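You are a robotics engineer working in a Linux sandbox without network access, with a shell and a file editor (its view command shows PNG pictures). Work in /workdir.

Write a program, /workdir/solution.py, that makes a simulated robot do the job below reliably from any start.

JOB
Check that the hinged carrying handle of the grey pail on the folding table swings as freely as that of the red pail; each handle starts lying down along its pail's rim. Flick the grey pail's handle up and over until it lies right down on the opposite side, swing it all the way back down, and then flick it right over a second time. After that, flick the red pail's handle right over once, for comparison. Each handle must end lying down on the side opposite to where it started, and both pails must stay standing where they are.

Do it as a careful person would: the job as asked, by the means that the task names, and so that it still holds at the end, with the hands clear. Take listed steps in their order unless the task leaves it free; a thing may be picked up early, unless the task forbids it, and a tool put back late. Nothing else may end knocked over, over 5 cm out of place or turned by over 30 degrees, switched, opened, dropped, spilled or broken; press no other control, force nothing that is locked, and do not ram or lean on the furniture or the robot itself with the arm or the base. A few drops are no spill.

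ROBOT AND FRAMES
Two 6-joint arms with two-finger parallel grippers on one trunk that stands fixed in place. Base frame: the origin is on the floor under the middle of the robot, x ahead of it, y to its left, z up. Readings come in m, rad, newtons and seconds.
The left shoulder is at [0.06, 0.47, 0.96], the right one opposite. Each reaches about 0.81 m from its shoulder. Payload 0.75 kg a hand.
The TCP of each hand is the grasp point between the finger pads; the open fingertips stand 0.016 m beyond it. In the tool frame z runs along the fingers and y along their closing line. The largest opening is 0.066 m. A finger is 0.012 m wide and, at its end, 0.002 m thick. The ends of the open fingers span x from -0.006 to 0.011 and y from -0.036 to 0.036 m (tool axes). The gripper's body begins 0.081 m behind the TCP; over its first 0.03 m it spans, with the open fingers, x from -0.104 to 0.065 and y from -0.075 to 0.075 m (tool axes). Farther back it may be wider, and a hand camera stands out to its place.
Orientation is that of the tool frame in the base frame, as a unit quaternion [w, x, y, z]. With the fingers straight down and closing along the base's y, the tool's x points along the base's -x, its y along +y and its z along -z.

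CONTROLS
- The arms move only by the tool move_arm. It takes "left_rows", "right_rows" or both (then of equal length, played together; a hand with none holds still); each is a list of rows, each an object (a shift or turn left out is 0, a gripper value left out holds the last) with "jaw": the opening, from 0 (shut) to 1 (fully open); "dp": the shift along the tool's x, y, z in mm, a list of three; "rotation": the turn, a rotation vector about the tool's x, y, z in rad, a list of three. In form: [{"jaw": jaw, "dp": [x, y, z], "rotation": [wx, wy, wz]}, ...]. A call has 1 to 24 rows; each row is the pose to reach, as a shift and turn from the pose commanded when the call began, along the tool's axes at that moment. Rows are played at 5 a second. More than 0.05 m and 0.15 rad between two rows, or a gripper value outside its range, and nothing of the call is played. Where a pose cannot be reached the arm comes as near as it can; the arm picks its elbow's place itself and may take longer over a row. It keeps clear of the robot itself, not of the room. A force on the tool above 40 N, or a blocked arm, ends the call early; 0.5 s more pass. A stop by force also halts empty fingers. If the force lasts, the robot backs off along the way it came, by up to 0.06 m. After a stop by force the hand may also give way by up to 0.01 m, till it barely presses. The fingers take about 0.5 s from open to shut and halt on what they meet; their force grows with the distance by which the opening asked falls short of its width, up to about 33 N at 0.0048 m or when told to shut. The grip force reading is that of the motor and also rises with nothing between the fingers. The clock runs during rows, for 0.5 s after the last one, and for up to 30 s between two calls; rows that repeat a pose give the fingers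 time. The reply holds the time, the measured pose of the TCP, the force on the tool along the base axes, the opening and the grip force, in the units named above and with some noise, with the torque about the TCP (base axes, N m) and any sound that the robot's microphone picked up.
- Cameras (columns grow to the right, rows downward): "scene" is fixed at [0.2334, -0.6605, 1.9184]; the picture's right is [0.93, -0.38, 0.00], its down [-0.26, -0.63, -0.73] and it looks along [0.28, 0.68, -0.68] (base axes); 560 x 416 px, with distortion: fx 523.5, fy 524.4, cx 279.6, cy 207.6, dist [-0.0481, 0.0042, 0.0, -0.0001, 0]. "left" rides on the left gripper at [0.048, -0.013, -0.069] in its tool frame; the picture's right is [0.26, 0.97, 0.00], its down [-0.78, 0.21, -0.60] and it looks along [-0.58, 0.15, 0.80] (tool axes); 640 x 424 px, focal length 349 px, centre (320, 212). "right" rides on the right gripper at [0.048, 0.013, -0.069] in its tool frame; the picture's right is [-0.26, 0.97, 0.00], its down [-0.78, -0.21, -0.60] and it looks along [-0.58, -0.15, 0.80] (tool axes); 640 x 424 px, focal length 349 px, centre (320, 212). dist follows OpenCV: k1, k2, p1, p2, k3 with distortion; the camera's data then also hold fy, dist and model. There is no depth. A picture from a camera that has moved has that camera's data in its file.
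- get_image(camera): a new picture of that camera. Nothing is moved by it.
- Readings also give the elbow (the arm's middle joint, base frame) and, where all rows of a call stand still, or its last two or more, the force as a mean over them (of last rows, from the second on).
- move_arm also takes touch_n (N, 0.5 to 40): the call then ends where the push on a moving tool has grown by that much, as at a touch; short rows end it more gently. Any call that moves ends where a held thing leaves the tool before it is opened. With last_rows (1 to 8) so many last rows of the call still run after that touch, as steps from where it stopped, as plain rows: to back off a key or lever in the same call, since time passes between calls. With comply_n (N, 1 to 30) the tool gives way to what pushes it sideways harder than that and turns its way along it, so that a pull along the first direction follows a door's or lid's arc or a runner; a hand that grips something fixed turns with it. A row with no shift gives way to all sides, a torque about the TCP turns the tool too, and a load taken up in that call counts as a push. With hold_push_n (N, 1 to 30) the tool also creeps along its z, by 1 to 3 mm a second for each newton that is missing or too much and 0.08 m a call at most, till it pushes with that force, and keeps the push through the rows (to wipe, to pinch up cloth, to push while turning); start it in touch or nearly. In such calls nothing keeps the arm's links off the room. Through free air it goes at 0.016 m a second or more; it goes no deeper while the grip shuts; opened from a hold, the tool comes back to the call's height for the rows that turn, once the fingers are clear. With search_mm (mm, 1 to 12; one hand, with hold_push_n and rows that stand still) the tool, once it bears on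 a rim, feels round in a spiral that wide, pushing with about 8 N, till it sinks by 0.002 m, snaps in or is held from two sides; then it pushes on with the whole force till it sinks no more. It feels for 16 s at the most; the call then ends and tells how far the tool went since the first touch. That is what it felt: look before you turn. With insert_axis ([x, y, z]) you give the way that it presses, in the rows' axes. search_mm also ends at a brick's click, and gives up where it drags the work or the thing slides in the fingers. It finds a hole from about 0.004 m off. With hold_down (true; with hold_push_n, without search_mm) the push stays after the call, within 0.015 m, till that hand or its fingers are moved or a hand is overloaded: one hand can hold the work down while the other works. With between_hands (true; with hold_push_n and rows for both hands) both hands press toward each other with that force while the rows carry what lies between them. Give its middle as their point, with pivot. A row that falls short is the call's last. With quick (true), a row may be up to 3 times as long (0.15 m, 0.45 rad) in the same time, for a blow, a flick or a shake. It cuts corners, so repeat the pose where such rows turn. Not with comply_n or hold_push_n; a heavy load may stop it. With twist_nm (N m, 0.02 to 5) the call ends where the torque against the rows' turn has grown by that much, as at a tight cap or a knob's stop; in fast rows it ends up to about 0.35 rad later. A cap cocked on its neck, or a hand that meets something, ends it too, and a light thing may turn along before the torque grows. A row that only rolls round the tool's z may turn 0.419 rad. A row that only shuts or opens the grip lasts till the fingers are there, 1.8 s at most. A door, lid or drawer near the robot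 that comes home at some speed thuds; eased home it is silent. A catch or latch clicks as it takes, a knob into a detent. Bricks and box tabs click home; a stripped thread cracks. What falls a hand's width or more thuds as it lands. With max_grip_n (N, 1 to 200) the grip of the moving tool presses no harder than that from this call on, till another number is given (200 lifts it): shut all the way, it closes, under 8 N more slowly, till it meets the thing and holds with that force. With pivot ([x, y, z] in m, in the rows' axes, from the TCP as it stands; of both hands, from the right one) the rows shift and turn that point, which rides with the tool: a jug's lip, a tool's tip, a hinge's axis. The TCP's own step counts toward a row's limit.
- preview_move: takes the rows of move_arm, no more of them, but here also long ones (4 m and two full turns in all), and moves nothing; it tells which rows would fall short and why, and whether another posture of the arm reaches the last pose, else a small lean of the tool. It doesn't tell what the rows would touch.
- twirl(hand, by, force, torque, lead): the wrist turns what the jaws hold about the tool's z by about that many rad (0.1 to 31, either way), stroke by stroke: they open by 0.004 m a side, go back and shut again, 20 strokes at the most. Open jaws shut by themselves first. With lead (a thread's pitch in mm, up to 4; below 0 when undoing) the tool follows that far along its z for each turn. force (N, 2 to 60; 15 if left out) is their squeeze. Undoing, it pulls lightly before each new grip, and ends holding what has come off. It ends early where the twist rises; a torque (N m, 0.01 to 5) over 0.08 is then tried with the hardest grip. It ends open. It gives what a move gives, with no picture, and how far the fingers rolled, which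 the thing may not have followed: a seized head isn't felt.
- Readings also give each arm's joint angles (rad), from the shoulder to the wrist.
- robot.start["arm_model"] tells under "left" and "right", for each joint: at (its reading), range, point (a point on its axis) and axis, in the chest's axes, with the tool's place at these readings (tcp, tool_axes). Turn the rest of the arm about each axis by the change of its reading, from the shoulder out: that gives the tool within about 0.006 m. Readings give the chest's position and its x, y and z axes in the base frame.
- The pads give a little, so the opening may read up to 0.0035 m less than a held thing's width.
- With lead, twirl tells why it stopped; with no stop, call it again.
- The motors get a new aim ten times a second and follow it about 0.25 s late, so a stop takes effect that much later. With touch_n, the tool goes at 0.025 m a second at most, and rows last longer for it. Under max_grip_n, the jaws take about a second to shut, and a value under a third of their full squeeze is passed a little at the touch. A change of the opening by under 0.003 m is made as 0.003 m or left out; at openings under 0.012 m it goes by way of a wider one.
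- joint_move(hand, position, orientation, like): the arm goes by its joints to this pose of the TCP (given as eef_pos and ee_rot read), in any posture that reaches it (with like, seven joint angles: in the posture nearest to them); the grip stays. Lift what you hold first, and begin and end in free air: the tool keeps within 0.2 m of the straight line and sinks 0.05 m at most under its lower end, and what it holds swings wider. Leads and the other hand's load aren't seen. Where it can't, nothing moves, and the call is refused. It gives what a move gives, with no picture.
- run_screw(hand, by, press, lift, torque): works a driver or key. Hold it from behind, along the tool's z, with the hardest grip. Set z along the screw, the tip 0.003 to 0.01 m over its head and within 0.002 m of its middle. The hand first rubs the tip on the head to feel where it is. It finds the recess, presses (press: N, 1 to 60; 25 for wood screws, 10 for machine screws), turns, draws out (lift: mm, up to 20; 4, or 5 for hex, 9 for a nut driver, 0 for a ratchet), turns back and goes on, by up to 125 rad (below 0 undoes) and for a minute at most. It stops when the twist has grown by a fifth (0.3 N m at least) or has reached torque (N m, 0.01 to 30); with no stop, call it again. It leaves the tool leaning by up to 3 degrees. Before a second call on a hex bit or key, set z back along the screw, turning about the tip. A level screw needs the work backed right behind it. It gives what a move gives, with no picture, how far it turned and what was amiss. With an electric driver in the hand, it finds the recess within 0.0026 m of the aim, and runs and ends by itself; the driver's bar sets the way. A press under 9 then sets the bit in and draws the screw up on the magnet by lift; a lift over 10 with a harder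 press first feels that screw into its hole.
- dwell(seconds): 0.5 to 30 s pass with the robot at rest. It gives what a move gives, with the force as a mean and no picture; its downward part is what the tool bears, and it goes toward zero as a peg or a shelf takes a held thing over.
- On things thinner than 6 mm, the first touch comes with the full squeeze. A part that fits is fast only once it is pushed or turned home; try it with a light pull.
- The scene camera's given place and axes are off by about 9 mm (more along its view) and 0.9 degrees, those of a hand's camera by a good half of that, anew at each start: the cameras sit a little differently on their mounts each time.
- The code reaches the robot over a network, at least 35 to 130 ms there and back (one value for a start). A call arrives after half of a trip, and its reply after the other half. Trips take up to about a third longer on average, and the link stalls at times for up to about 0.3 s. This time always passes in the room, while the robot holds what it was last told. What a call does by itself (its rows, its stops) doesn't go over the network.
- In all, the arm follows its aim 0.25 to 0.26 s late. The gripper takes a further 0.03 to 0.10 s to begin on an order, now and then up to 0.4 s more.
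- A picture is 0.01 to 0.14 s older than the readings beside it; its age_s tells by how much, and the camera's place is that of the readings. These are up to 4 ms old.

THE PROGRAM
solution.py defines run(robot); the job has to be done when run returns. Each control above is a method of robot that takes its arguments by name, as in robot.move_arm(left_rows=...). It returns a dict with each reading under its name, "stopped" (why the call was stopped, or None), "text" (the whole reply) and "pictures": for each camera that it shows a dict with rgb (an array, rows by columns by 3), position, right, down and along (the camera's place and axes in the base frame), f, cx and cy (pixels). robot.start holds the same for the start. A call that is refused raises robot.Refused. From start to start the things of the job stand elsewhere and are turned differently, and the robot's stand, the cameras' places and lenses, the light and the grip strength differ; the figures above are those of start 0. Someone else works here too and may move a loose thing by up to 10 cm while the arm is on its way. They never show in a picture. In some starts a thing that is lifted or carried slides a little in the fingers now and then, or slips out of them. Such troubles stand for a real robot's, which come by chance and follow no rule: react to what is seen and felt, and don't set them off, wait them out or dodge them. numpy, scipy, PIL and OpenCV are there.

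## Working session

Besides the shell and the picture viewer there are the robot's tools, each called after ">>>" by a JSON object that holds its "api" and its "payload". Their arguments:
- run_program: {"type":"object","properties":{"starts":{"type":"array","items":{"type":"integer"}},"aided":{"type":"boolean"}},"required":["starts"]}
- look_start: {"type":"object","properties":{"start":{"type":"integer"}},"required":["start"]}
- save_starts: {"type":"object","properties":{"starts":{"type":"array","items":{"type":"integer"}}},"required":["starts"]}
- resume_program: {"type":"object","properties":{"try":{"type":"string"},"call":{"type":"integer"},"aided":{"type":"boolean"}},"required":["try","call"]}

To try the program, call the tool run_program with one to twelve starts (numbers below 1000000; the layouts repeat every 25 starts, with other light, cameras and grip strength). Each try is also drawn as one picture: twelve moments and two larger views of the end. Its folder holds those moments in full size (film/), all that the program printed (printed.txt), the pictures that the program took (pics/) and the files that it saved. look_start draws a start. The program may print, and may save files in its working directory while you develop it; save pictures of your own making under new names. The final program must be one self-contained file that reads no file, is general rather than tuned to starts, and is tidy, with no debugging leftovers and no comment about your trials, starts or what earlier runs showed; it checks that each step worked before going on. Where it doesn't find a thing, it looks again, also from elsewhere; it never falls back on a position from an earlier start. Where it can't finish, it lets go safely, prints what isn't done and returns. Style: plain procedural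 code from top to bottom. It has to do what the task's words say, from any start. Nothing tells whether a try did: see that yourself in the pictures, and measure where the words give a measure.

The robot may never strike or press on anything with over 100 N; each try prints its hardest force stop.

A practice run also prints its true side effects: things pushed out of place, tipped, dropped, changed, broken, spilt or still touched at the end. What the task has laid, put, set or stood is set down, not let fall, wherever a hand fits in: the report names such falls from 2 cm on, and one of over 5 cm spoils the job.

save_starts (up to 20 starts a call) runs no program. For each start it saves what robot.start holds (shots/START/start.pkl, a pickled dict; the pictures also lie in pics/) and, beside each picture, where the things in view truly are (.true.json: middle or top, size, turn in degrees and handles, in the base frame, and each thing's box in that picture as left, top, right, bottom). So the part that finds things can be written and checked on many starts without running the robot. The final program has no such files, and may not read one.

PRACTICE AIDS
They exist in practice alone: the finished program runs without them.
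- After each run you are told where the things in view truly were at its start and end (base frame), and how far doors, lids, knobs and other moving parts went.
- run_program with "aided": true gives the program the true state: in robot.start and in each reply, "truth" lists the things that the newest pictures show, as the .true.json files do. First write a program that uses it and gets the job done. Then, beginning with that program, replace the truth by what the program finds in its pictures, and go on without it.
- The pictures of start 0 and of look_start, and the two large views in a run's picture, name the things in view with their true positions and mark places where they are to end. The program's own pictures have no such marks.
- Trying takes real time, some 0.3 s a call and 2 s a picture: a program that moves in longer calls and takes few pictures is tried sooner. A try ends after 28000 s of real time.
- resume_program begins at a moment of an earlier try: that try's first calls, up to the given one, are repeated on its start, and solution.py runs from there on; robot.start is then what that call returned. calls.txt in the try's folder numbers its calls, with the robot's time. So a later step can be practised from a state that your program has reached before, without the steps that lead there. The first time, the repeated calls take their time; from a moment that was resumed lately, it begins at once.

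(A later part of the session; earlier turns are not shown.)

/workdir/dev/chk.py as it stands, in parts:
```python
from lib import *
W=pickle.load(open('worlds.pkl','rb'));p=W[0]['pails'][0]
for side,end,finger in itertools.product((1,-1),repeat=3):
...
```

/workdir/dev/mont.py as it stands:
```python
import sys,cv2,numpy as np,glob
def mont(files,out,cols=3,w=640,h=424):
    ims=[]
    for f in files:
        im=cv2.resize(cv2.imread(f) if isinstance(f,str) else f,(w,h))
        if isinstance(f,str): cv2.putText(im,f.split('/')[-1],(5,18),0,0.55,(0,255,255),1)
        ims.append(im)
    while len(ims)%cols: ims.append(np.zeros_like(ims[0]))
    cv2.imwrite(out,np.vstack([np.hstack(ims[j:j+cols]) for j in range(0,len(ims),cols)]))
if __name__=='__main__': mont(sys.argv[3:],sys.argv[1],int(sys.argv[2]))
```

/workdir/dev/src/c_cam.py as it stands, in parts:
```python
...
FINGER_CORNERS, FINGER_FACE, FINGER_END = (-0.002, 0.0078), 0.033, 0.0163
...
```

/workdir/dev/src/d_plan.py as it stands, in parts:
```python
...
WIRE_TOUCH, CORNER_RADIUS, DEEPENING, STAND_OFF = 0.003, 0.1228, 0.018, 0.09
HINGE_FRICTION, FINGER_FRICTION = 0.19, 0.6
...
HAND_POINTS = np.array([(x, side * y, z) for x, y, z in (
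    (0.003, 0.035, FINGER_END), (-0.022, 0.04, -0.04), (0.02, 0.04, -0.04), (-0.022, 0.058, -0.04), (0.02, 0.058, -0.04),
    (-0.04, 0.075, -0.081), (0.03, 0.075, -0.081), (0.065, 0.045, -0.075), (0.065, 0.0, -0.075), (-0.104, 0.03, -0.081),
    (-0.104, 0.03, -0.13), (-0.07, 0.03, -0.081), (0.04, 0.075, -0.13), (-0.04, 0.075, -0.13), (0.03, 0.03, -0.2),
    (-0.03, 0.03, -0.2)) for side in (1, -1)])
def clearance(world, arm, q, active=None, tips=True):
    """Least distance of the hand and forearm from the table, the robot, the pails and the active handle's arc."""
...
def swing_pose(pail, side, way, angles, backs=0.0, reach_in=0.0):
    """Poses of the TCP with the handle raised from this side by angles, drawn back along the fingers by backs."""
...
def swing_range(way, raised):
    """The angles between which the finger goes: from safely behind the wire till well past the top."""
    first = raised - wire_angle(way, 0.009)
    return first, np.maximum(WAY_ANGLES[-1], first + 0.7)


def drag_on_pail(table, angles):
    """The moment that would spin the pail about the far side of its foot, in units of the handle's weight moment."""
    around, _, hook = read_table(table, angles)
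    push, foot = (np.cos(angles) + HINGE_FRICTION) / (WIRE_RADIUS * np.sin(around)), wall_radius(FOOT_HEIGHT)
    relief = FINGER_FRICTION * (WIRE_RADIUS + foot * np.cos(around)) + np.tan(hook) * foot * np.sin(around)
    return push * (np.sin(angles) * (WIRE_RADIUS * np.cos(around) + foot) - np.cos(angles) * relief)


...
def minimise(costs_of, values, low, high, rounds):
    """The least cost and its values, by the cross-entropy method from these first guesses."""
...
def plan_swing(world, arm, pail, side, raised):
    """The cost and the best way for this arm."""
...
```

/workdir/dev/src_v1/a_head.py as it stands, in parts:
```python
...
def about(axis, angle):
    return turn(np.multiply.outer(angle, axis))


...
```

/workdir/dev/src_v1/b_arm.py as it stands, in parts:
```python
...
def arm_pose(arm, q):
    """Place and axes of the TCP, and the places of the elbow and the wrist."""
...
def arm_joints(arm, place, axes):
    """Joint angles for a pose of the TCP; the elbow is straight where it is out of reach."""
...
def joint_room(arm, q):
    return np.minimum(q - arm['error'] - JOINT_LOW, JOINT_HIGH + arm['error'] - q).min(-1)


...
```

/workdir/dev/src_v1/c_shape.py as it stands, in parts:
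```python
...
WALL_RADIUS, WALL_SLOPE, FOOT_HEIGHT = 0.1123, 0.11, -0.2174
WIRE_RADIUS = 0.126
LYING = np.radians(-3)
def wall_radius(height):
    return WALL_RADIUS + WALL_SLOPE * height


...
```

View /tmp/v.png

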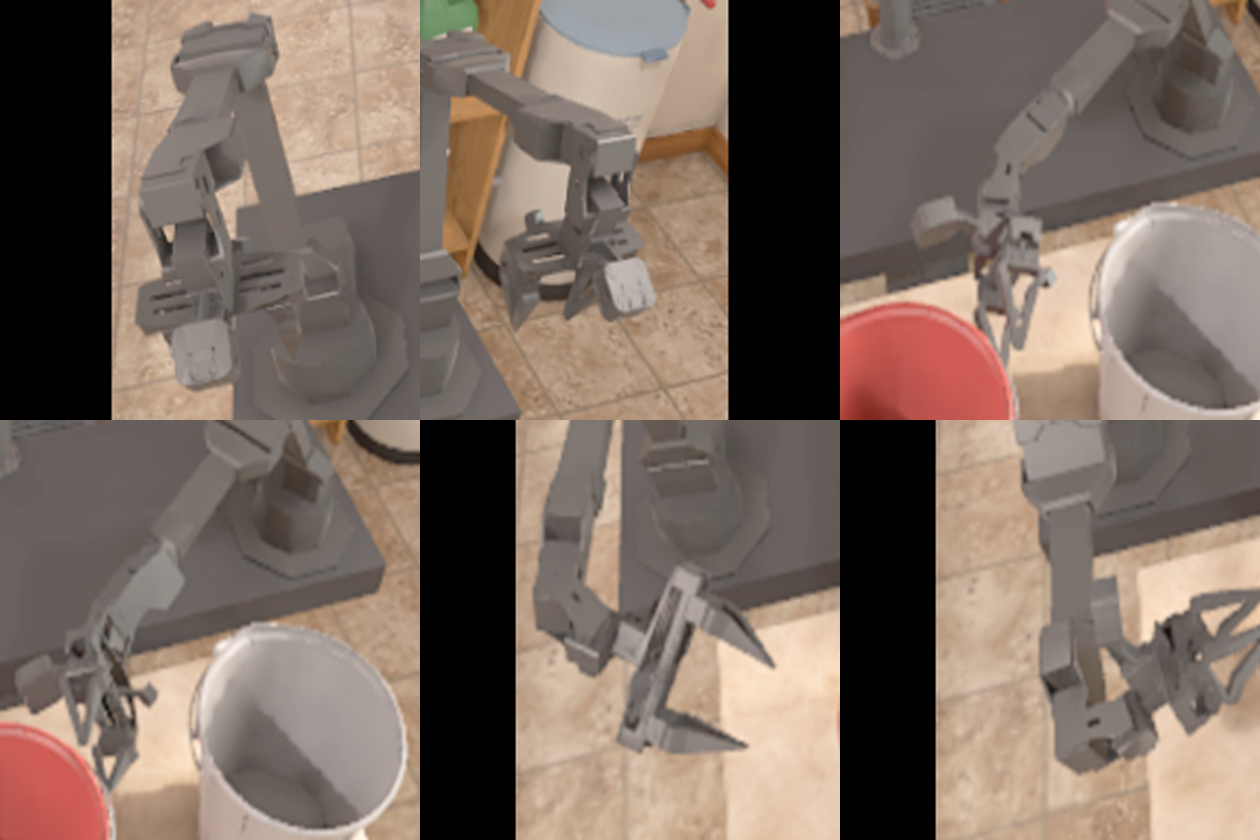

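```bash
cd /workdir/dev; cat > t11.py <<'E'
from lib import *
W=pickle.load(open('worlds.pkl','rb'))
w=W[13];g,p=w['pails'];a=w['arms'][0]
al,cr=np.meshgrid(np.arange(28,58,4),np.arange(15,76,10),indexing='ij')
def other_gap(q):
    place,axes,elbow,wrist=arm_pose(a,q)
    pts=np.concatenate([place[...,None,:]+HAND_POINTS@np.swapaxes(axes,-1,-2),np.stack([elbow,(elbow+wrist)/2,wrist],-2)],-2)
    o=pts-g['pose'][:3];out,up=np.hypot(o[...,0],o[...,1])-0.121,o[...,2]-0.02
    d=np.where((out>0)&(up>0),np.hypot(out,up),np.maximum(out,up))-np.r_[np.zeros(32),0.035,0.035,0.035]
    return d.min(-1),d.argmin(-1)
for fi in (1,-1):
 for hk in (15,5,-4,-12):
  rows=[[] for _ in al]
  for th in(-8,24,35,45,55,70):
    T=np.radians(np.stack([al.ravel(),cr.ravel(),0*al.ravel()+hk],-1))[:,None].repeat(4,1)
    pl,ax=swing_pose(p,1,(1,fi,T),np.full((len(T),1),np.radians(th)))
    q=arm_joints(a,pl,ax)
    short=np.linalg.norm(arm_pose(a,q)[0]-pl,axis=-1)[:,0]>1e-4
    d,k=other_gap(q); w2=dict(w,pails=[p]);g2=clearance(w2,a,q,p,False)[:,0]
    ch=np.array([' RR' if s else '  a' if gg<0 else '%3d'%(x*1000) for s,gg,x in zip(short,g2,d[:,0])]).reshape(al.shape)
    for r,c in zip(rows,ch): r.append(' '.join(c))
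  print('finger',fi,'hook',hk,'th -8,24,35,45,55,70; cols cross 15..75')
  for x,r in zip(al[:,0],rows): print(x,' | '.join(r))
E
python t11.py
```

```text
finger 1 hook 15 th -8,24,35,45,55,70; cols cross 15..75
28   a  17   4  -2 -25 -61 -94 |   a  20   9  -8 -34 -45 -36 |   a  18   4 -15 -31 -31 -18 |   a  19  -1 -18 -29 -19 -17 |   a  13  -5 -20 -27 -15 -18 |   a   a  -8  -8 -19  -6  -2
32   a   9   0 -12 -48 -84 -97 |   a  14   1 -18 -46 -36 -27 |   a  14  -4 -22 -35 -23 -20 |   a  10  -9 -24 -26 -10 -22 |   a   5 -11 -14 -17  -9 -12 |   a   1  -8 -10  -6  -9  13
36   a   a  -1 -34 -70 -92 -100 |   a  10  -7 -36 -37 -29 -21 |   a   7 -12 -34 -23 -11 -24 |   a   2 -15 -30 -17 -13 -17 |   a   0 -15 -23  -6 -14   1 |   a  -1  -4 -11   0   5  13
40   a   a -20 -55 -85 -95 -103 |   a   3 -20 -38 -30 -20 -36 |   a  -1 -22 -26 -15 -16  RR |   a  -3 -18 -16  -2 -17  RR |   a  -5 -11  -8  -3  -4  RR |   a   0  -5   0  -1  21  RR
44   a   a -41 -76 -88 -98 -106 |   a  -3 -37 -29 -21 -19  RR |   a  -7 -29 -18  -6 -18  RR |   a  -8 -21  -7  -6 -10  RR |   a  -8 -13   2  -6   9  RR |   a   3  -1   9  13  21  RR
48   a   a -61 -80 -91 -101  RR |   a -20 -29 -21 -13  RR  RR |   a -16 -19  -9  -9  RR  RR |   a -11  -7   5  -9  RR  RR |   a  -4   0   5   3  RR  RR |   a   4   8  10  28  RR  RR
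52   a   a -70 -82 -94  RR  RR |   a -27 -20 -13 -36  RR  RR |   a -19 -11   0  RR  RR  RR |   a -10   1   2  RR  RR  RR |   a  -2  10   3  RR  RR  RR |   a   9  21  22  RR  RR  RR
56   a   a -73 -85 -96  RR  RR |   a -19 -12 -21  RR  RR  RR |   a  -9  -3  -7  RR  RR  RR |   a   1  15   0  RR  RR  RR |   a   9  16  11  RR  RR  RR |   a  21  24  36  RR  RR  RR
finger 1 hook 5 th -8,24,35,45,55,70; cols cross 15..75
28   a  17   5  -1 -29 -52 -58 |   a  20   8 -11 -29 -29 -20 |   a  21   4 -15 -21  -6 -13 |   a  21   1 -16  -4   1 -14 |   a  16   0  -8   2   0  -9 |   a   a  -1  10  11   0   9
32   a  10   1 -15 -48 -55 -61 |   a  13  -1 -21 -32 -22 -20 |   a  15  -5 -23 -11  -4 -22 |   a  11  -7  -9  -2  -6 -10 |   a   8  -7   5   5  -6   4 |   a   a   2  15   7   1  25
36   a   5  -1 -37 -51 -58 -64 |   a   9 -12 -29 -25 -16 -27 |   a   5 -14 -15  -3 -13 -16 |   a   2 -15  -3   4 -13   1 |   a   1   0   3   3  -1  18 |   a   2  18  14   4  18  29
40   a   3 -22 -47 -54 -61 -67 |   a   0 -20 -28 -18 -18  RR |   a  -3 -19  -5  -2 -19  RR |   a  -4  -2   2  -3  -3  RR |   a  -4   8  10  -2  12  RR |   a  11  16  13  10  34  RR
44   a  -6 -42 -50 -57 -64  RR |   a  -9 -24 -21 -12 -22  RR |   a -10 -10   1  -9 -10  RR |   a  -8   0   8  -8   7  RR |   a   6   7   8   5  25  RR |   a  22  18  11  25  34  RR
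48   a -25 -46 -53 -60 -67  RR |   a -14 -24 -15 -12  RR  RR |   a -14   0   3 -13  RR  RR |   a   2   7   2   1  RR  RR |   a  11  15   4  18  RR  RR |   a  20  22  19  40  RR  RR
52   a -40 -49 -56 -63  RR  RR |   a -16 -18  -9  RR  RR  RR |   a  -5   5  -1  RR  RR  RR |   a   4  14   0  RR  RR  RR |   a  12  16  11  RR  RR  RR |   a  24  22  33  RR  RR  RR
56   a -43 -51 -59  RR  RR  RR |   a -15 -11  -9  RR  RR  RR |   a   3  11  -3  RR  RR  RR |   a  12  12   6  RR  RR  RR |   a  21  14  23  RR  RR  RR |   a  31  29  47  RR  RR  RR
finger 1 hook -4 th -8,24,35,45,55,70; cols cross 15..75
28   a  22   9   2 -18 -34 -38 |   a  22  11 -10 -18  -7  -8 |   a  26   8 -10  -1   7  -9 |   a  26   7  -5  13   8  -6 |   a   a   7   5  23   8   4 |   a   a   9  20  20  10  19
32   a  15   5 -10 -28 -37 -34 |   a  15  -1 -21 -11   0 -19 |   a  17  -2  -6   8  -1  -7 |   a  15  -2   7  16   0   6 |   a  14   0  20  15   0  19 |   a   a  13  26  15  12  36
36   a  10   0 -20 -34 -36 -31 |   a   8 -12 -15  -3 -11 -15 |   a   6 -12   3   8 -11   2 |   a   5   0  19   7   0  18 |   a   6  12  23   8  11  27 |   a  11  29  22  11  27  45
40   a   7 -14 -27 -34 -30 -40 |   a  -2 -19  -8   0 -19  RR |   a  -3  -2  13  -1  -3  RR |   a  -2  12  16   0  11  RR |   a   4  27  16   3  25  RR |   a  21  29  18  20  44  48
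44   a   0 -23 -30 -29 -33  RR |   a -11 -12  -1  -9 -13  RR |   a  -8   7   9  -9   6  RR |   a   5  19   9   4  23  RR |   a  18  26  10  17  36  RR |   a  36  26  18  35  47  RR
48   a -18 -25 -29 -32  RR  RR |   a -17  -6   2 -15  RR  RR |   a   0  15   1   0  RR  RR |   a  17  20   2  15  RR  RR |   a  26  20  10  31  RR  RR |   a  35  23  28  50  RR  RR
52   a -25 -28 -32 -40  RR  RR |   a -11   0  -4  RR  RR  RR |   a  10  14  -3  RR  RR  RR |   a  18  14   7  RR  RR  RR |   a  26  16  22  RR  RR  RR |   a  33  26  42  51  RR  RR
56   a -28 -31 -34  RR  RR  RR |   a  -4   6  -7  RR  RR  RR |   a  14   8   1  RR  RR  RR |   a  23  10  18  RR  RR  RR |   a  28  18  34  RR  RR  RR |   a  32  36  56  RR  RR  RR
finger 1 hook -12 th -8,24,35,45,55,70; cols cross 15..75
28   a  21   9  -1 -23 -38 -42 |   a  28  15  -6   0   4  -4 |   a  34  15   0  12  16  -2 |   a   a  15   8  24  16   7 |   a   a  17  18  31  18  17 |   a   a  22  32  30  22  31
32   a  14   4 -15 -33 -42 -38 |   a  23   1  -4   6   3  -5 |   a  21   2   9  17   4   8 |   a  21   5  21  22   6  20 |   a   a  13  32  22  12  30 |   a   a  26  33  25  25  44
36   a   9  -5 -26 -38 -39 -28 |   a  10 -10   2   7  -8   1 |   a  10   2  16  11   1  16 |   a  11  13  29  12  12  24 |   a  14  24  28  14  22  35 |   a  22  37  28  22  38  53
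40   a   5 -16 -32 -38 -31  RR |   a  -1  -3   9   0  -4  RR |   a   0  12  19   1  11  RR |   a   5  26  19   5  24  RR |   a  16  34  20  15  36  RR |   a  32  32  24  31  52  RR
44   a  -5 -24 -34 -32 -35  RR |   a -10   3  10  -9  RR  RR |   a   4  22  10   3  RR  RR |   a  17  27  11  15  RR  RR |   a  29  27  14  27  43  RR |   a  38  28  26  44  59  RR
48   a -13 -27 -30 -21  RR  RR |   a  -3  10   1  -4  RR  RR |   a  13  20   2  12  RR  RR |   a  29  20   8  27  RR  RR |   a  35  21  19  41  RR  RR |   a  35  26  37  59  RR  RR
52   a -17 -25 -22  RR  RR  RR |   a   2  13  -5  RR  RR  RR |   a  22  12   3  RR  RR  RR |   a  30  14  17  RR  RR  RR |   a  30  18  31  RR  RR  RR |   a  32  32  50  RR  RR  RR
56   a -17 -19 -33  RR  RR  RR |   a   9   6  RR  RR  RR  RR |   a  24   7  RR  RR  RR  RR |   a  25  12  RR  RR  RR  RR |   a  26  24  44  RR  RR  RR |   a  33  43  59  RR  RR  RR
finger -1 hook 15 th -8,24,35,45,55,70; cols cross 15..75
28   a -14 -33 -55 -61 -67 -95 |   a -23 -24 -14 -39 -43 -34 |   a -21  -5 -19 -36 -28 -15 |   a  -9  -6 -23 -34 -22 -19 |   a   2  -9 -21 -30 -11 -20 |   a   1 -12  -9 -18  -8   2
32   a -22 -47 -61 -54 -90 -98 |   a -26 -16 -23 -45 -36 -25 |   a -10 -10 -26 -33 -20 -22 |   a   4 -13 -25 -22 -10 -23 |   a   1 -15 -18 -13 -11  -7 |   a  -2  -4 -13  -7  -4  18
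36   a -38 -56 -58 -75 -93 -101 |   a -18 -12 -42 -36 -27 -22 |   a   1 -17 -36 -24 -13 -25 |   a  -2 -19 -29 -13 -15 -14 |   a  -4 -12 -21  -2 -13   5 |   a  -5  -1  -9  -1  10  33
40   a -49 -58 -61 -87 -96 -104 |   a -11 -26 -36 -28 -18  RR |   a  -6 -23 -24 -12 -17  RR |   a  -8 -20 -13  -4 -18  RR |   a  -9 -15  -7  -5   0  RR |   a   4  -7   1   3  26  RR
44   a -54 -52 -79 -90 -99 -102 |   a  -8 -36 -28 -20 -26  RR |   a -11 -27 -16  -7 -19  RR |   a -13 -19  -4  -8  -6  RR |   a  -4 -11   6  -5  13  RR |   a   4   0   7  18  41  RR
48   a -52 -66 -81 -92 -102  RR |   a -26 -27 -20 -12  RR  RR |   a -20 -18  -6 -10  RR  RR |   a -14  -4   2 -10  RR  RR |   a  -7  -1   3   7  RR  RR |   a   2  10  13  33  RR  RR
52   a -50 -72 -84 -95  RR  RR |   a -26 -19 -11  RR  RR  RR |   a -17  -9   0  RR  RR  RR |   a  -9   4   0  RR  RR  RR |   a  -1  14   2  RR  RR  RR |   a  11  19  26  RR  RR  RR
56   a -62 -75 -87  RR  RR  RR |   a -18 -11 -28  RR  RR  RR |   a -11  -1 -17  RR  RR  RR |   a   3  13  RR  RR  RR  RR |   a   9  14  RR  RR  RR  RR |   a  21  26  39  RR  RR  RR
finger -1 hook 5 th -8,24,35,45,55,70; cols cross 15..75
28  -2 -20 -41 -52 -56 -53 -59 |   a  -8   3 -16 -33 -27 -17 |   a   2   0 -20 -18  -6 -16 |   a  11  -3 -18  -5   0 -17 |   a  12  -5  -4   1  -2  -5 |   a   7  -4  15  10  -1  14
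32 -13 -29 -50 -55 -58 -56 -62 |   a   0  -7 -26 -30 -20 -22 |   a  10 -10 -22  -7  -7 -23 |   a   6 -12  -5   0  -9  -6 |   a   4 -10   6   6  -8   9 |   a   3   7  13   5   7  31
36 -22 -45 -52 -57 -52 -59 -65 |  -4   3 -17 -33 -23 -14 -28 |   a   0 -19 -12   0 -15 -13 |   a  -2 -11  -3   0 -12   5 |   a  -2   3   4   0   2  23 |   a   0  18  15   2  23  47
40 -33 -50 -55 -51 -55 -62 -68 |   3  -6 -24 -26 -16 -20  RR |  11  -9 -16  -2  -5 -17  RR |   9  -9   0   5  -6   0  RR |   7  -3   6  10  -3  16  RR |   8  15  15  11  15  39  RR
44   a -52 -55 -51 -58 -65  RR |   6 -14 -28 -19 -10 -24  RR |   3 -15  -7   4 -11  -7  RR |   2  -5   0   5  -5  11  RR |   2  10   8   5   9  30  RR |   9  22  19  11  30  54  RR
48   a -55 -47 -54 -61 -68  RR |  -1 -18 -22 -13 -14  RR  RR |  -3 -11   2   0 -12  RR  RR |  -3   3   7   0   5  RR  RR |   3  10  14   3  22  RR  RR |  23  20  20  23  46  RR  RR
52   a -45 -50 -57 -64  RR  RR |  -7 -20 -16  -7  RR  RR  RR |  -7  -2   8  -3  RR  RR  RR |   0   5  13   0  RR  RR  RR |  16  13  14  15  RR  RR  RR |  26  25  23  37  RR  RR  RR
56   a -45 -53 -60  RR  RR  RR |  -9 -17 -10 -18  RR  RR  RR |  -7   6   9  RR  RR  RR  RR |   8  13   9  RR  RR  RR  RR |  15  21  14  RR  RR  RR  RR |  26  31  33  52  RR  RR  RR
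finger -1 hook -4 th -8,24,35,45,55,70; cols cross 15..75
28  -4 -22 -25 -28 -28 -37 -39 |   a  14   6 -15 -15  -5 -12 |   a  22   4 -13   2   6 -12 |   a  21   3  -1  17   5  -2 |   a  19   3  10  20   5   8 |   a  16   7  25  18   9  24
32 -15 -25 -28 -27 -32 -39 -34 |  10  16  -6 -19  -8  -3 -20 |   a  12  -7  -3  11  -4  -4 |   a  11  -6  11  13  -3  10 |   a  10   2  25  12   1  23 |   a  12  17  24  14  17  41
36 -23 -27 -28 -29 -37 -36 -32 |  16   3 -17 -12  -1 -14 -13 |  22   1  -9   7   4  -9   5 |  20   1   4  20   4   3  22 |  18   3  17  20   5  16  36 |  18  12  32  20  13  33  57
40 -26 -29 -28 -32 -36 -31 -46 |  14  -7 -17  -5  -4 -18  RR |  11  -7   1  14  -4   0  RR |  10  -2  17  13  -3  15  RR |  11   9  27  13   8  30  RR |  14  25  27  16  25  49  RR
44 -26 -28 -31 -32 -30 -34  RR |   3 -16 -10   1 -12  RR  RR |   2  -5  10   5  -6  RR  RR |   3   9  19   6   8  RR  RR |   5  23  23   7  22  44  RR |  19  36  24  20  40  65  RR
48 -27 -30 -33 -29 -33  RR  RR |  -4 -15  -3  -1 -16  RR  RR |  -4   4  16  -1   3  RR  RR |   1  19  16   0  20  RR  RR |  14  26  17  14  35  RR  RR |  33  33  22  33  56  RR  RR
52 -29 -32 -29 -32 -46  RR  RR | -10  -8   3  -6  RR  RR  RR |  -2  11  10  -3  RR  RR  RR |  12  19  11  12  RR  RR  RR |  27  27  14  26  RR  RR  RR |  37  31  29  47  RR  RR  RR
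56 -32 -29 -32 -35  RR  RR  RR | -13  -2   6  RR  RR  RR  RR |   6  15   6  RR  RR  RR  RR |  19  23   8  RR  RR  RR  RR |  26  25  20  RR  RR  RR  RR |  35  31  40  62  RR  RR  RR
finger -1 hook -12 th -8,24,35,45,55,70; cols cross 15..75
28  -1  -3  -5  -9 -28 -42 -43 |  32  28  10  -9   0   5  -8 |   a  28  10   2  16  12   1 |   a  28  12  13  30  13  11 |   a  27  14  22  28  16  21 |   a  27  21  36  28  22  35
32  -4  -5  -8 -20 -37 -44 -37 |  29  18  -3  -1   4   0  -3 |  33  17  -1  13  19   0  11 |   a  17   5  26  19   5  24 |   a  18  15  33  20  15  35 |   a  22  29  31  23  29  50
36  -6  -8 -11 -30 -41 -39 -29 |  26   5  -7   2   7  -9  RR |  25   5   6  23   7   4  RR |  24   7  18  25   9  16  31 |   a  12  29  25  13  27  45 |   a  24  35  26  24  43  65
40  -9 -10 -21 -36 -39 -30  RR |  14  -6   0   9  -3  -1  RR |  14  -1  16  16  -1  14  RR |  14   9  30  16   8  29  RR |  16  20  31  18  19  41  RR |   a  35  31  23  35  58  RR
44 -11 -12 -28 -36 -32  RR  RR |   3  -7   6   6  -8  RR  RR |   4   8  25   6   6  RR  RR |   6  21  24   8  20  RR  RR |  14  33  24  15  32  RR  RR |  29  37  27  30  49  74  RR
48 -13 -18 -30 -31 -26  RR  RR |  -5   0  13  -1  -1  RR  RR |   0  17  16   0  16  RR  RR |  11  32  17  11  32  RR  RR |  24  33  19  24  46  RR  RR |  41  33  27  41  64  RR  RR
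52 -10 -21 -27 -21  RR  RR  RR |  -8   5   9  -7  RR  RR  RR |   8  23   9   7  RR  RR  RR |  23  27  11  22  RR  RR  RR |  37  28  19  36  RR  RR  RR |  42  31  36  55  RR  RR  RR
56 -14 -20 -19 -40  RR  RR  RR |  -2  12   3  RR  RR  RR  RR |  17  21   5  RR  RR  RR  RR |  28  22  14  RR  RR  RR  RR |  34  24  28  RR  RR  RR  RR |  39  34  47  70  RR  RR  RR
```

```bash
cd /workdir/dev; cat > syn.py <<'E'
from lib import *
import copy
W=pickle.load(open('worlds.pkl','rb'))
D=np.array([np.r_[W[n]['pails'][0]['pose'],W[n]['pails'][1]['pose']] for n in range(15)])
P=D[:,[0,1,4,5]]
def world(k):
    if k<15: return W[k]
    r=np.random.default_rng(k); w=copy.deepcopy(W[k%15])
    while True:
        p=r.multivariate_normal(P.mean(0),np.cov(P.T))
        if (p>P.min(0)-0.012).all() and (p<P.max(0)+0.012).all() and np.hypot(*(p[:2]-p[2:]))>0.285: break
    for pail,xy in zip(w['pails'],(p[:2],p[2:])):
        pail['pose']=np.r_[xy,pail['pose'][2],np.radians(r.uniform(-20,25) if r.uniform()<0.45 else r.uniform(-88,88))]
    return w
if __name__=='__main__':
  out={}
  for n in range(int(sys.argv[1]),int(sys.argv[2]),2):
    w=world(n);g,r=w['pails']
    for nm,p,side in (('g+',g,1),('g-',g,-1),('r+',r,1)):
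        t0=time.time();pl=[plan_swing(w,a,p,side,LYING) for a in w['arms']];k=int(pl[1][0]<pl[0][0]);c,way=pl[k];a=w['arms'][k]
        th=np.linspace(-0.15,2,30);q=arm_joints(a,*swing_pose(p,side,way,th));dr=drag_on_pail(way[2],th).max()
        out[n,nm]=(c,dr)
        if c>float(sys.argv[3]): print('%2d'%n,nm,'(%.3f %.3f %.0f)'%(*p['pose'][:2],np.degrees(p['pose'][3])),'LR'[k],'%.1f/%.0f'%(c,pl[1-k][0]),'%d%d'%way[:2],' '.join('/'.join('%.0f' % v for v in row) for row in np.degrees(way[2].T)),'drag %.2f bend %.2f room %.2f gap %.3f %.1fs'%(dr,q[:,2].min(),joint_room(a,q).min(),clearance(w,a,q,p,False).min(),time.time()-t0),flush=True)
  c=np.array(list(out.values()));print('n',len(c),'infeasible',(c[:,0]>=100).sum(),'drag>.78',((c[:,0]<100)&(c[:,1]>.78)).sum())
E
export OMP_NUM_THREADS=1 OPENBLAS_NUM_THREADS=1; time (python syn.py 0 100 14 > /tmp/s0.txt & python syn.py 1 100 14 > /tmp/s1.txt; wait); cat /tmp/s0.txt /tmp/s1.txt | sort -n
```

```text
n 150 infeasible 6 drag>.78 2
n 150 infeasible 6 drag>.78 5
 3 r+ (0.576 -0.178 19) R 35.4/653 -11 30/40/43/34 27/23/19/70 17/-0/-4/-5 drag 0.88 bend 0.29 room 0.04 gap 0.005 1.0s
 6 g+ (0.576 0.154 -18) L 27.1/589 1-1 31/41/50/21 25/21/22/70 11/2/-7/-5 drag 0.81 bend 0.35 room 0.10 gap 0.006 1.2s
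13 r+ (0.566 -0.144 31) L 381.1/591 11 20/52/57/52 59/24/15/34 4/17/26/25 drag 0.55 bend 0.82 room 0.01 gap -0.036 0.9s
15 g+ (0.570 0.219 -27) L 436.0/671 1-1 26/36/41/50 27/19/29/87 11/-3/-20/-5 drag 0.99 bend 0.00 room -0.25 gap 0.005 0.8s
15 g- (0.570 0.219 -27) R 177.5/364 -1-1 38/39/43/20 73/53/53/73 25/29/34/40 drag 0.79 bend 0.20 room -0.05 gap -0.010 1.6s
20 g+ (0.571 0.130 -17) L 24.3/615 1-1 35/45/45/23 25/22/23/56 7/1/4/-4 drag 0.76 bend 0.28 room 0.03 gap 0.006 1.0s
20 r+ (0.557 -0.172 24) R 152.9/528 -11 31/38/45/32 24/21/24/94 10/3/-11/-5 drag 0.90 bend 0.22 room -0.03 gap 0.006 1.1s
29 g+ (0.540 0.172 -19) L 15.1/467 1-1 39/51/52/47 25/21/30/46 10/0/-3/-5 drag 0.66 bend 0.33 room 0.08 gap 0.006 1.2s
32 r+ (0.536 -0.221 30) R 197.0/477 -11 29/42/43/53 25/19/30/87 14/-5/-18/-5 drag 0.87 bend 0.22 room -0.03 gap 0.005 1.3s
33 g+ (0.516 0.141 -25) L 18.8/517 1-1 39/43/50/43 25/24/25/65 9/10/4/-1 drag 0.74 bend 0.29 room 0.04 gap 0.006 1.1s
35 g+ (0.582 0.164 -20) L 154.4/657 1-1 26/39/40/24 30/22/19/92 13/0/-10/-5 drag 0.92 bend 0.23 room -0.02 gap 0.005 0.9s
41 g+ (0.564 0.191 -26) L 305.3/512 1-1 22/34/40/43 30/24/24/95 2/-2/-20/-5 drag 1.06 bend 0.13 room -0.12 gap 0.004 1.0s
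41 r+ (0.563 -0.133 18) R 22.4/531 -11 34/46/48/38 24/21/28/39 8/-0/-6/-2 drag 0.75 bend 0.32 room 0.07 gap 0.006 1.0s
42 r+ (0.490 -0.170 50) L 17.2/181 11 37/50/53/49 33/41/38/33 -4/2/9/9 drag 0.65 bend 0.78 room 0.06 gap 0.006 1.6s
46 r+ (0.580 -0.170 49) R 22.3/25 1-1 25/45/57/27 24/24/28/70 9/5/-2/1 drag 0.71 bend 0.33 room 0.08 gap 0.001 1.1s
47 g+ (0.541 0.218 -32) L 29.3/164 -11 27/43/49/49 25/24/25/58 7/-3/-1/-1 drag 0.79 bend 0.27 room 0.02 gap 0.007 1.6s
47 r+ (0.556 -0.194 19) R 20.0/293 -11 30/45/50/41 31/21/30/42 12/4/-3/-2 drag 0.74 bend 0.30 room 0.05 gap 0.005 1.2s
51 r+ (0.528 -0.139 41) L 44.2/182 11 22/39/45/28 24/33/36/53 1/-6/0/-0 drag 0.89 bend 0.91 room 0.05 gap 0.003 1.2s
53 r+ (0.491 -0.187 34) L 22.1/27 11 34/44/51/23 30/31/29/66 6/5/-8/-3 drag 0.75 bend 0.96 room 0.04 gap 0.006 1.6s
54 r+ (0.582 -0.181 37) L 169.3/226 11 20/39/42/24 27/31/31/62 -1/-2/-5/-4 drag 0.91 bend 0.38 room -0.01 gap -0.010 1.2s
55 r+ (0.570 -0.214 24) R 200.0/728 -11 29/40/47/47 24/20/21/93 5/-1/-20/-5 drag 0.88 bend 0.25 room -0.00 gap 0.002 0.8s
56 g+ (0.575 0.151 -47) R 201.6/210 -1-1 23/54/56/25 24/24/21/58 0/-6/4/-4 drag 0.61 bend 0.47 room 0.02 gap -0.019 1.1s
64 r+ (0.552 -0.162 22) R 27.2/546 -11 28/43/47/32 32/22/26/63 8/-1/-2/-4 drag 0.81 bend 0.33 room 0.08 gap 0.006 1.0s
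72 g+ (0.582 0.198 -33) L 296.0/500 -11 20/38/45/41 24/15/24/87 1/4/-18/-5 drag 0.90 bend 0.28 room 0.03 gap -0.008 0.9s
72 g- (0.582 0.198 -33) R 14.7/95 -11 41/47/46/31 70/52/50/63 20/30/32/40 drag 0.66 bend 0.27 room 0.02 gap 0.012 1.8s
73 r+ (0.578 -0.148 18) R 29.8/515 -11 33/41/48/32 27/21/22/95 15/-0/-7/-5 drag 0.83 bend 0.31 room 0.06 gap 0.006 1.2s
84 g+ (0.570 0.191 -50) L 17.2/22 -11 24/47/55/49 26/25/37/39 14/5/2/15 drag 0.67 bend 0.47 room 0.22 gap -0.001 1.7s
89 r+ (0.521 -0.152 28) R 29.3/392 -11 32/41/48/28 26/20/25/91 5/6/-4/-4 drag 0.81 bend 0.23 room -0.02 gap 0.005 1.2s
90 g- (0.460 0.094 -66) R 15.0/125 -11 30/51/52/48 31/30/45/68 6/8/2/4 drag 0.64 bend 1.02 room 0.15 gap 0.005 1.4s
91 r+ (0.559 -0.211 20) R 24.6/600 -11 33/44/49/24 24/21/22/77 12/2/-8/-5 drag 0.76 bend 0.33 room 0.08 gap 0.005 1.0s
96 r+ (0.588 -0.192 23) L 375.9/412 11 20/45/47/43 55/15/16/49 14/21/31/15 drag 0.69 bend 0.32 room 0.02 gap -0.026 1.0s
real	3m19.937s
user	6m8.025s
sys	0m13.455s
```

```bash
cd /workdir/dev; cat > t12.py <<'E'
from syn import *
import syn
G=globals()
HARD=[(3,'r+'),(6,'g+'),(13,'r+'),(15,'g+'),(15,'g-'),(20,'r+'),(32,'r+'),(35,'g+'),(41,'g+'),(51,'r+'),(54,'r+'),(55,'r+'),(56,'g+'),(72,'g+'),(73,'r+'),(89,'r+'),(96,'r+')]
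KN=np.radians([24,45,66,88,114])
def rt(table,angles):
    rows=np.interp(angles,KN,np.arange(5))
    return np.moveaxis(np.maximum(1-np.abs(rows[...,None]-np.arange(5)),0)@table,-1,0)
def pose(pail,side,way,angles,backs,pinch):
    end,finger,table=way
    around,cross,hook=rt(table,angles)[...,None]
    shut=np.interp(angles,KN,[0,1,1,1,0])[...,None]*pinch
    angles,frame=np.asarray(angles)[...,None],about(Z,pail['pose'][3])
    lying,hinge=side*frame[:,0],end*frame[:,1]
    bow,ahead=np.cos(angles)*lying+np.sin(angles)*Z,np.cos(angles)*Z-np.sin(angles)*lying
    outward,along=np.sin(around)*bow+np.cos(around)*hinge,np.cos(around)*bow-np.sin(around)*hinge
    face,inward=np.cos(hook)*ahead+np.sin(hook)*outward,np.sin(hook)*ahead-np.cos(hook)*outward
    z=np.cos(cross)*along+np.sin(cross)*inward
    x=np.cross(finger*face,z)
    fa,fh=table[...,:1,:1],table[...,:1,2:]
    depth=(WIRE_RADIUS-WIRE_TOUCH*np.sin(fh)-CORNER_RADIUS)/np.cos(fh)+DEEPENING*np.maximum(around-fa,0)*(1-pinch)+0.006*shut
    corner=pail['pose'][:3]+WIRE_RADIUS*outward-WIRE_TOUCH*face+depth*inward
    deepest=FINGER_CORNERS[int(side*end*finger<0)]
    place=corner-deepest*x+(FINGER_FACE-0.03*shut)*face-(FINGER_END+np.asarray(backs)[...,None])*z
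    return place,np.stack([x,finger*face,z],-1)
def drag(table,angles):
    around,_,hook=rt(table,angles)
    push,foot=(np.cos(angles)+HINGE_FRICTION)/(WIRE_RADIUS*np.sin(around)),wall_radius(FOOT_HEIGHT)
    relief=FINGER_FRICTION*(WIRE_RADIUS+foot*np.cos(around))+np.tan(hook)*foot*np.sin(around)
    return push*(np.sin(angles)*(WIRE_RADIUS*np.cos(around)+foot)-np.cos(angles)*relief)
def clear(world,arm,q,active):
    place,axes,elbow,wrist=arm_pose(arm,q);hand=HAND_POINTS[2:]
    points=np.concatenate([place[...,None,:]+hand@np.swapaxes(axes,-1,-2),np.stack([elbow,(elbow+wrist)/2,wrist],-2)],-2)
    gap=np.hypot(np.maximum(points[...,0],0),points[...,1])-0.14
    for pail in world['pails']:
        offset=points-pail['pose'][:3];out,up=np.hypot(offset[...,0],offset[...,1]),offset[...,2]
        if pail is active: gap=np.minimum(gap,np.hypot(out,np.maximum(up,0))-0.135)
        else: gap=np.minimum(gap,np.hypot(np.maximum(out-0.115,0),np.maximum(up-0.008,0))-0.012+np.minimum(np.maximum(out-0.115,up-0.008),0))
        gap=np.minimum(gap,up-FOOT_HEIGHT-0.05)
    return (gap-np.r_[np.zeros(len(hand)),0.035,0.035,0.035]).min(-1)
def costs(world,arm,pail,side,raised,until,way,pinch,info=False):
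    end,finger,tables=way
    first,last=swing_range(way,raised)
    if raised>0.3: first=first*0+raised-0.1
    if until: last=last*0+until
    angles=first[:,None]+(last-first)[:,None]*np.r_[0,0,np.linspace(0,1,14),1]
    place,axes=pose(pail,side,way,angles,np.r_[STAND_OFF if raised<0.3 else 0.05,0.04,np.zeros(14),0.05],pinch)
    q=arm_joints(arm,place,axes)
    short=np.linalg.norm(arm_pose(arm,q)[0]-place,axis=-1).max(1)
    room,gap=joint_room(arm,q).min(1),clear(world,arm,q,pail).min(1)
    leading=place+axes@[FINGER_CORNERS[int(side*end*finger<0)],FINGER_FACE*finger,FINGER_END]-pail['pose'][:3]
    lip_gap=np.hypot(np.hypot(leading[...,0],leading[...,1])-0.12,np.maximum(leading[...,2]-0.015,0)).min(1)
    fall_gap=np.linalg.norm(leading[:,-3:],axis=-1).min(1)-WIRE_RADIUS+(1 if until else 0)
    travel=np.abs(np.diff(q,axis=1))
    around,cross,hook=np.degrees(tables).T
    slide=np.diff(around,axis=0)
    d=(drag(tables,angles)*(1-pinch*((angles>KN[1])&(angles<KN[3])))).max(1)
    wishes=[(54-around[0])/14,*slide/25,*np.minimum(slide[:3],0),*np.diff(cross,axis=0)/50,*np.diff(hook,axis=0)/40,np.maximum(50-cross[0],0)/17,*(50-cross[1:])/60,
        *(18-hook)/np.c_[[15,15,30,40,60]],*np.minimum(hook[:2],0)/4,np.maximum(d-0.5,0)/0.08,np.maximum(0.2-room,0)/0.12,np.maximum(0.025-gap,0)/0.01]
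    faults=[short*20,-room*2,(0.003-gap)*20,(0.012-lip_gap)*20,(0.005-fall_gap)*20,travel.max((1,2))-0.7]
    fault=np.maximum(faults,0).sum(0)
    if info: return 'drag %.2f bend %.2f room %.2f gap %.3f'%(d[0],q[0,:,2].min(),room[0],gap[0])
    return np.square(wishes).sum(0)+0.3*travel.sum((1,2))+np.where(fault>1e-6,100+300*fault,0)
def plan(world,arm,pail,side,raised,until,pinch):
    lo=np.radians([[20,24,-8],[25,15,-14],[25,15,-20],[25,15,-20],[20,15,-5]]);hi=np.radians([[58,85,25],[58,90,30],[58,90,35],[58,90,35],[58,95,40]])
    if pinch: lo[2:4,2]=-1.2;lo[1:4,0]=0.35
    parts=np.random.default_rng(0).uniform(size=(600,2,3))
    guesses,plans=lo+(hi-lo)*np.linspace(parts[:,0],parts[:,1],5,axis=1),[]
    for end,finger in itertools.product((1,-1),(1,-1)):
        c,t=minimise(lambda t:costs(world,arm,pail,side,raised,until,(end,finger,t),pinch),guesses,lo,hi,35)
        plans.append((c,(end,finger,t)))
    c,way=min(plans,key=lambda p:p[0])
    return c,'%s %.1f %d%d '%(arm['hand'][0],c,*way[:2])+' '.join('/'.join('%.0f'%v for v in row) for row in np.degrees(way[2].T))+' '+costs(world,arm,pail,side,raised,until,(*way[:2],way[2][None]),pinch,True)
if __name__=='__main__':
  for n,nm in HARD[int(sys.argv[1])::2]:
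    w=world(n);p=w['pails'][nm[0]=='r'];side=1 if nm[1]=='+' else -1;A=w['arms']
    print(n,nm,'(%.3f %.3f %.0f)'%(*p['pose'][:2],np.degrees(p['pose'][3])))
    print('   push ',min(plan(w,a,p,side,LYING,None,0) for a in A)[1])
    print('   pinch',min(plan(w,a,p,side,LYING,None,1) for a in A)[1])
    f=[plan(w,a,p,side,LYING,np.radians(46),0) for a in A];s=[plan(w,a,p,side,np.radians(46),None,0) for a in A]
    k=int(f[1][0]+s[0][0]<f[0][0]+s[1][0]);print('   first',f[k][1]);print('   then ',s[1-k][1],flush=True)
E
export OMP_NUM_THREADS=1 OPENBLAS_NUM_THREADS=1; time (python t12.py 0 > /tmp/s0.txt & python t12.py 1 > /tmp/s1.txt; wait); cat /tmp/s0.txt /tmp/s1.txt
```

```text
3 r+ (0.576 -0.178 19)
   push  r 38.2 -11 29/39/45/45/25 24/21/28/23/95 8/-1/-15/-10/-3 drag 0.83 bend 0.30 room 0.05 gap 0.006
   pinch r 147.3 -11 25/24/22/22/54 38/37/33/27/20 22/9/-4/-9/-5 drag 0.37 bend 0.26 room 0.01 gap 0.008
   first r 11.5 -11 31/34/44/45/50 27/22/36/33/48 17/17/24/30/16 drag 0.55 bend 0.36 room 0.11 gap 0.005
   then  l 286.0 1-1 20/41/50/58/36 74/45/29/17/66 -5/-14/3/-10/4 drag 0.72 bend 0.28 room 0.03 gap -0.018
13 r+ (0.566 -0.144 31)
   push  l 332.9 11 20/49/58/57/53 60/37/31/31/31 5/16/26/27/17 drag 0.48 bend 0.59 room -0.00 gap -0.029
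   pinch l 332.5 11 20/40/46/56/44 59/57/56/22/45 4/3/18/17/15 drag 0.52 bend 0.47 room 0.00 gap -0.028
   first r 33.5 -11 22/31/34/45/52 26/18/40/21/30 17/0/-11/35/34 drag 0.78 bend 0.25 room 0.00 gap 0.003
   then  l 17.1 1-1 40/49/52/54/28 73/50/41/45/67 5/-6/9/31/33 drag 0.62 bend 0.31 room 0.06 gap 0.008
15 g- (0.570 0.219 -27)
   push  r 33.5 -1-1 31/35/38/44/20 85/82/58/49/77 9/28/35/33/40 drag 0.83 bend 0.26 room 0.01 gap 0.004
   pinch l 9.5 1-1 33/33/35/36/20 85/75/67/63/50 15/17/20/34/40 drag 0.33 bend 0.32 room 0.07 gap 0.008
   first l 1.6 1-1 54/54/56/56/57 74/70/58/53/51 14/19/16/13/17 drag 0.22 bend 0.88 room 0.19 gap 0.028
   then  r 138.8 -1-1 37/39/44/44/21 81/51/55/47/76 24/30/34/34/40 drag 0.70 bend 0.26 room 0.01 gap 0.000
32 r+ (0.536 -0.221 30)
   push  r 188.5 -11 29/37/45/48/47 25/21/22/30/93 19/-1/-17/-19/-5 drag 0.84 bend 0.26 room 0.01 gap 0.003
   pinch r 185.2 -11 24/23/23/28/58 31/30/37/47/93 19/10/-10/-29/-3 drag 0.31 bend 0.25 room -0.00 gap 0.006
   first r 14.8 -11 27/37/40/40/44 29/17/37/32/30 25/5/17/18/14 drag 0.58 bend 0.36 room 0.11 gap 0.003
   then  l 208.1 1-1 47/45/48/47/57 52/49/42/44/15 -8/0/2/35/21 drag 0.71 bend 0.24 room -0.01 gap -0.008
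41 g+ (0.564 0.191 -26)
   push  l 282.2 1-1 20/35/41/40/56 26/19/18/23/73 2/-6/-5/-20/-5 drag 0.90 bend 0.19 room -0.06 gap 0.001
   pinch l 200.8 1-1 25/24/24/25/58 29/28/40/61/94 25/-2/-23/-33/-5 drag 0.32 bend 0.27 room 0.02 gap 0.004
   first l 16.6 1-1 26/33/43/45/49 25/19/26/31/51 14/9/24/25/23 drag 0.64 bend 0.37 room 0.12 gap 0.004
   then  r 230.4 -1-1 30/32/50/51/54 77/41/31/16/24 1/2/12/16/22 drag 0.75 bend 0.54 room 0.00 gap -0.013
54 r+ (0.582 -0.181 37)
   push  l 86.5 11 26/27/37/36/21 25/33/34/56/86 -1/-8/-19/-18/-0 drag 1.11 bend 0.51 room 0.01 gap 0.007
   pinch l 164.9 11 22/21/23/26/21 35/41/57/67/90 9/-5/-28/-16/-3 drag 0.46 bend 0.67 room 0.01 gap 0.004
   first l 15.1 11 28/33/47/58/55 29/24/42/62/64 13/9/9/17/14 drag 0.63 bend 0.77 room 0.29 gap 0.003
   then  r 55.7 1-1 34/38/39/38/31 24/19/20/22/93 19/-8/-5/-14/-5 drag 0.95 bend 0.25 room 0.00 gap 0.008
56 g+ (0.575 0.151 -47)
   push  r 54.1 -1-1 22/30/43/50/28 26/27/28/35/67 9/-5/-8/-4/-2 drag 0.94 bend 0.56 room 0.01 gap 0.003
   pinch r 42.2 -1-1 22/20/22/22/20 27/33/57/86/87 5/-14/-36/-1/2 drag 0.54 bend 0.59 room 0.09 gap 0.004
   first l 39.3 -11 20/28/33/41/58 26/20/22/42/48 3/0/16/22/34 drag 0.87 bend 0.91 room 0.49 gap 0.003
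   then  r 23.7 -1-1 43/43/54/55/33 63/29/31/34/80 4/-3/-19/-20/-2 drag 0.70 bend 0.33 room 0.08 gap 0.005
73 r+ (0.578 -0.148 18)
   push  r 32.7 -11 32/36/46/45/20 28/18/18/22/78 13/5/-7/-4/-5 drag 0.79 bend 0.30 room 0.05 gap 0.004
   pinch r 136.4 -11 25/26/27/29/58 28/33/39/28/15 21/7/-14/-12/-0 drag 0.29 bend 0.27 room 0.02 gap 0.004
   first r 10.6 -11 31/36/45/47/53 29/23/33/43/50 15/11/13/11/3 drag 0.55 bend 0.35 room 0.10 gap 0.007
   then  l 221.2 1-1 39/37/50/55/21 57/54/35/31/80 -7/-14/-20/-20/16 drag 0.82 bend 0.27 room -0.02 gap -0.005
96 r+ (0.588 -0.192 23)
   push  l 324.0 11 21/32/47/50/35 54/39/17/22/34 13/24/20/-7/6 drag 0.69 bend 0.39 room 0.00 gap -0.027
   pinch l 330.9 11 21/33/31/44/30 54/38/28/18/67 14/13/11/9/7 drag 0.58 bend 0.34 room -0.01 gap -0.027
   first r 20.2 -11 27/30/41/45/58 24/20/24/35/15 18/14/18/25/18 drag 0.69 bend 0.32 room 0.07 gap 0.003
   then  l 36.8 11 41/39/43/48/29 34/44/39/23/81 -0/-3/10/1/6 drag 0.80 bend 0.38 room 0.00 gap 0.003
6 g+ (0.576 0.154 -18)
   push  l 30.4 1-1 27/36/48/51/29 38/20/21/31/74 25/14/-14/-6/-3 drag 0.77 bend 0.25 room 0.00 gap 0.003
   pinch l 29.1 1-1 23/21/22/20/56 40/36/32/34/19 25/-1/-0/-7/2 drag 0.38 bend 0.26 room 0.01 gap 0.008
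   first l 10.7 1-1 30/36/48/53/58 32/23/45/48/54 20/14/23/15/22 drag 0.53 bend 0.34 room 0.09 gap 0.006
   then  r 233.5 -11 34/41/56/56/35 61/46/19/21/55 -4/-13/-15/5/5 drag 0.70 bend 0.27 room 0.02 gap -0.011
15 g+ (0.570 0.219 -27)
   push  l 417.2 -11 20/34/46/44/54 24/17/18/19/80 -8/-3/-13/-20/-5 drag 0.85 bend 0.15 room -0.10 gap -0.015
   pinch l 330.1 1-1 23/21/27/25/58 25/30/29/57/95 17/-6/-20/-38/-5 drag 0.33 bend 0.08 room -0.17 gap 0.004
   first l 21.7 1-1 23/30/37/39/27 29/20/25/44/67 20/11/23/18/-1 drag 0.71 bend 0.35 room 0.10 gap 0.004
   then  r 371.7 -11 27/25/30/41/23 80/69/68/51/65 -2/-8/2/10/31 drag 1.28 bend 0.23 room -0.02 gap -0.017
20 r+ (0.557 -0.172 24)
   push  r 138.0 -11 30/30/43/33/28 24/22/25/19/92 15/9/-16/-10/-5 drag 0.93 bend 0.27 room 0.02 gap 0.004
   pinch r 168.0 -11 24/23/24/28/55 34/33/30/29/44 16/2/-17/-18/-5 drag 0.31 bend 0.28 room 0.03 gap 0.004
   first r 12.3 -11 29/33/36/41/40 27/22/30/29/51 16/16/18/18/19 drag 0.59 bend 0.39 room 0.14 gap 0.004
   then  l 208.3 1-1 36/50/51/53/38 58/41/32/29/62 -8/-4/9/12/30 drag 0.63 bend 0.29 room 0.04 gap -0.010
35 g+ (0.582 0.164 -20)
   push  l 51.5 1-1 28/29/42/40/22 28/24/19/26/91 13/9/-4/-10/-5 drag 0.92 bend 0.27 room 0.02 gap 0.004
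   pinch l 166.8 1-1 22/22/21/27/42 29/33/40/37/68 22/7/-7/-19/-5 drag 0.37 bend 0.28 room 0.03 gap 0.005
   first l 13.3 1-1 30/37/45/55/49 27/19/21/25/49 19/10/22/16/6 drag 0.55 bend 0.35 room 0.10 gap 0.004
   then  r 242.6 -11 27/39/49/50/20 74/48/36/25/86 -8/-13/0/16/17 drag 0.75 bend 0.25 room 0.00 gap -0.011
51 r+ (0.528 -0.139 41)
   push  l 27.2 11 27/39/47/48/20 29/28/32/29/61 8/-1/-1/5/-5 drag 0.75 bend 1.11 room 0.06 gap 0.005
   pinch l 21.0 11 22/20/20/20/28 34/41/48/58/60 13/2/-8/-6/3 drag 0.52 bend 1.15 room 0.01 gap 0.004
   first r 15.9 1-1 24/33/43/50/51 25/23/28/55/48 6/12/27/22/26 drag 0.61 bend 0.41 room 0.16 gap 0.005
   then  l 3.8 1-1 55/56/57/57/50 58/62/55/49/56 8/6/22/21/34 drag 0.51 bend 0.38 room 0.13 gap 0.018
55 r+ (0.570 -0.214 24)
   push  r 188.3 -11 26/35/45/45/43 27/23/22/32/95 14/-2/-16/-18/-5 drag 0.85 bend 0.25 room 0.00 gap 0.005
   pinch r 188.6 -11 23/24/24/28/50 30/28/32/62/95 24/-1/-16/-29/-5 drag 0.33 bend 0.28 room 0.03 gap 0.005
   first r 14.8 -11 28/34/43/52/52 25/19/34/53/54 15/12/20/8/29 drag 0.60 bend 0.37 room 0.12 gap 0.004
   then  l 350.1 1-1 27/34/42/40/21 69/54/42/40/80 9/-13/14/5/13 drag 0.86 bend 0.21 room -0.04 gap -0.022
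72 g+ (0.582 0.198 -33)
   push  r 213.3 -1-1 29/39/41/41/23 28/23/30/46/86 16/-12/-20/-20/-5 drag 0.93 bend 0.49 room -0.04 gap 0.002
   pinch r 222.5 -1-1 22/20/22/25/21 31/35/48/59/68 14/-14/-30/-12/-5 drag 0.48 bend 0.62 room -0.07 gap 0.003
   first r 19.2 -1-1 25/33/34/44/41 33/24/15/28/53 17/6/25/28/5 drag 0.68 bend 0.68 room 0.28 gap 0.003
   then  l 158.9 -11 37/37/42/42/41 25/17/23/23/95 18/-3/-16/-20/-5 drag 0.90 bend 0.25 room 0.00 gap 0.005
89 r+ (0.521 -0.152 28)
   push  r 34.2 -11 26/35/46/46/23 37/20/31/32/91 21/9/-18/-7/-5 drag 0.82 bend 0.35 room 0.10 gap 0.005
   pinch r 26.2 -11 23/22/22/23/58 38/31/38/23/26 25/-8/1/-2/-1 drag 0.35 bend 0.26 room 0.01 gap 0.003
   first r 10.7 -11 29/33/33/33/29 31/25/26/27/29 18/18/17/14/21 drag 0.59 bend 0.44 room 0.17 gap 0.006
   then  l 11.8 1-1 56/55/58/56/58 62/42/38/43/47 -2/-2/12/5/30 drag 0.53 bend 0.40 room 0.14 gap 0.013
real	1m24.460s
user	2m30.882s
sys	0m3.452s
```

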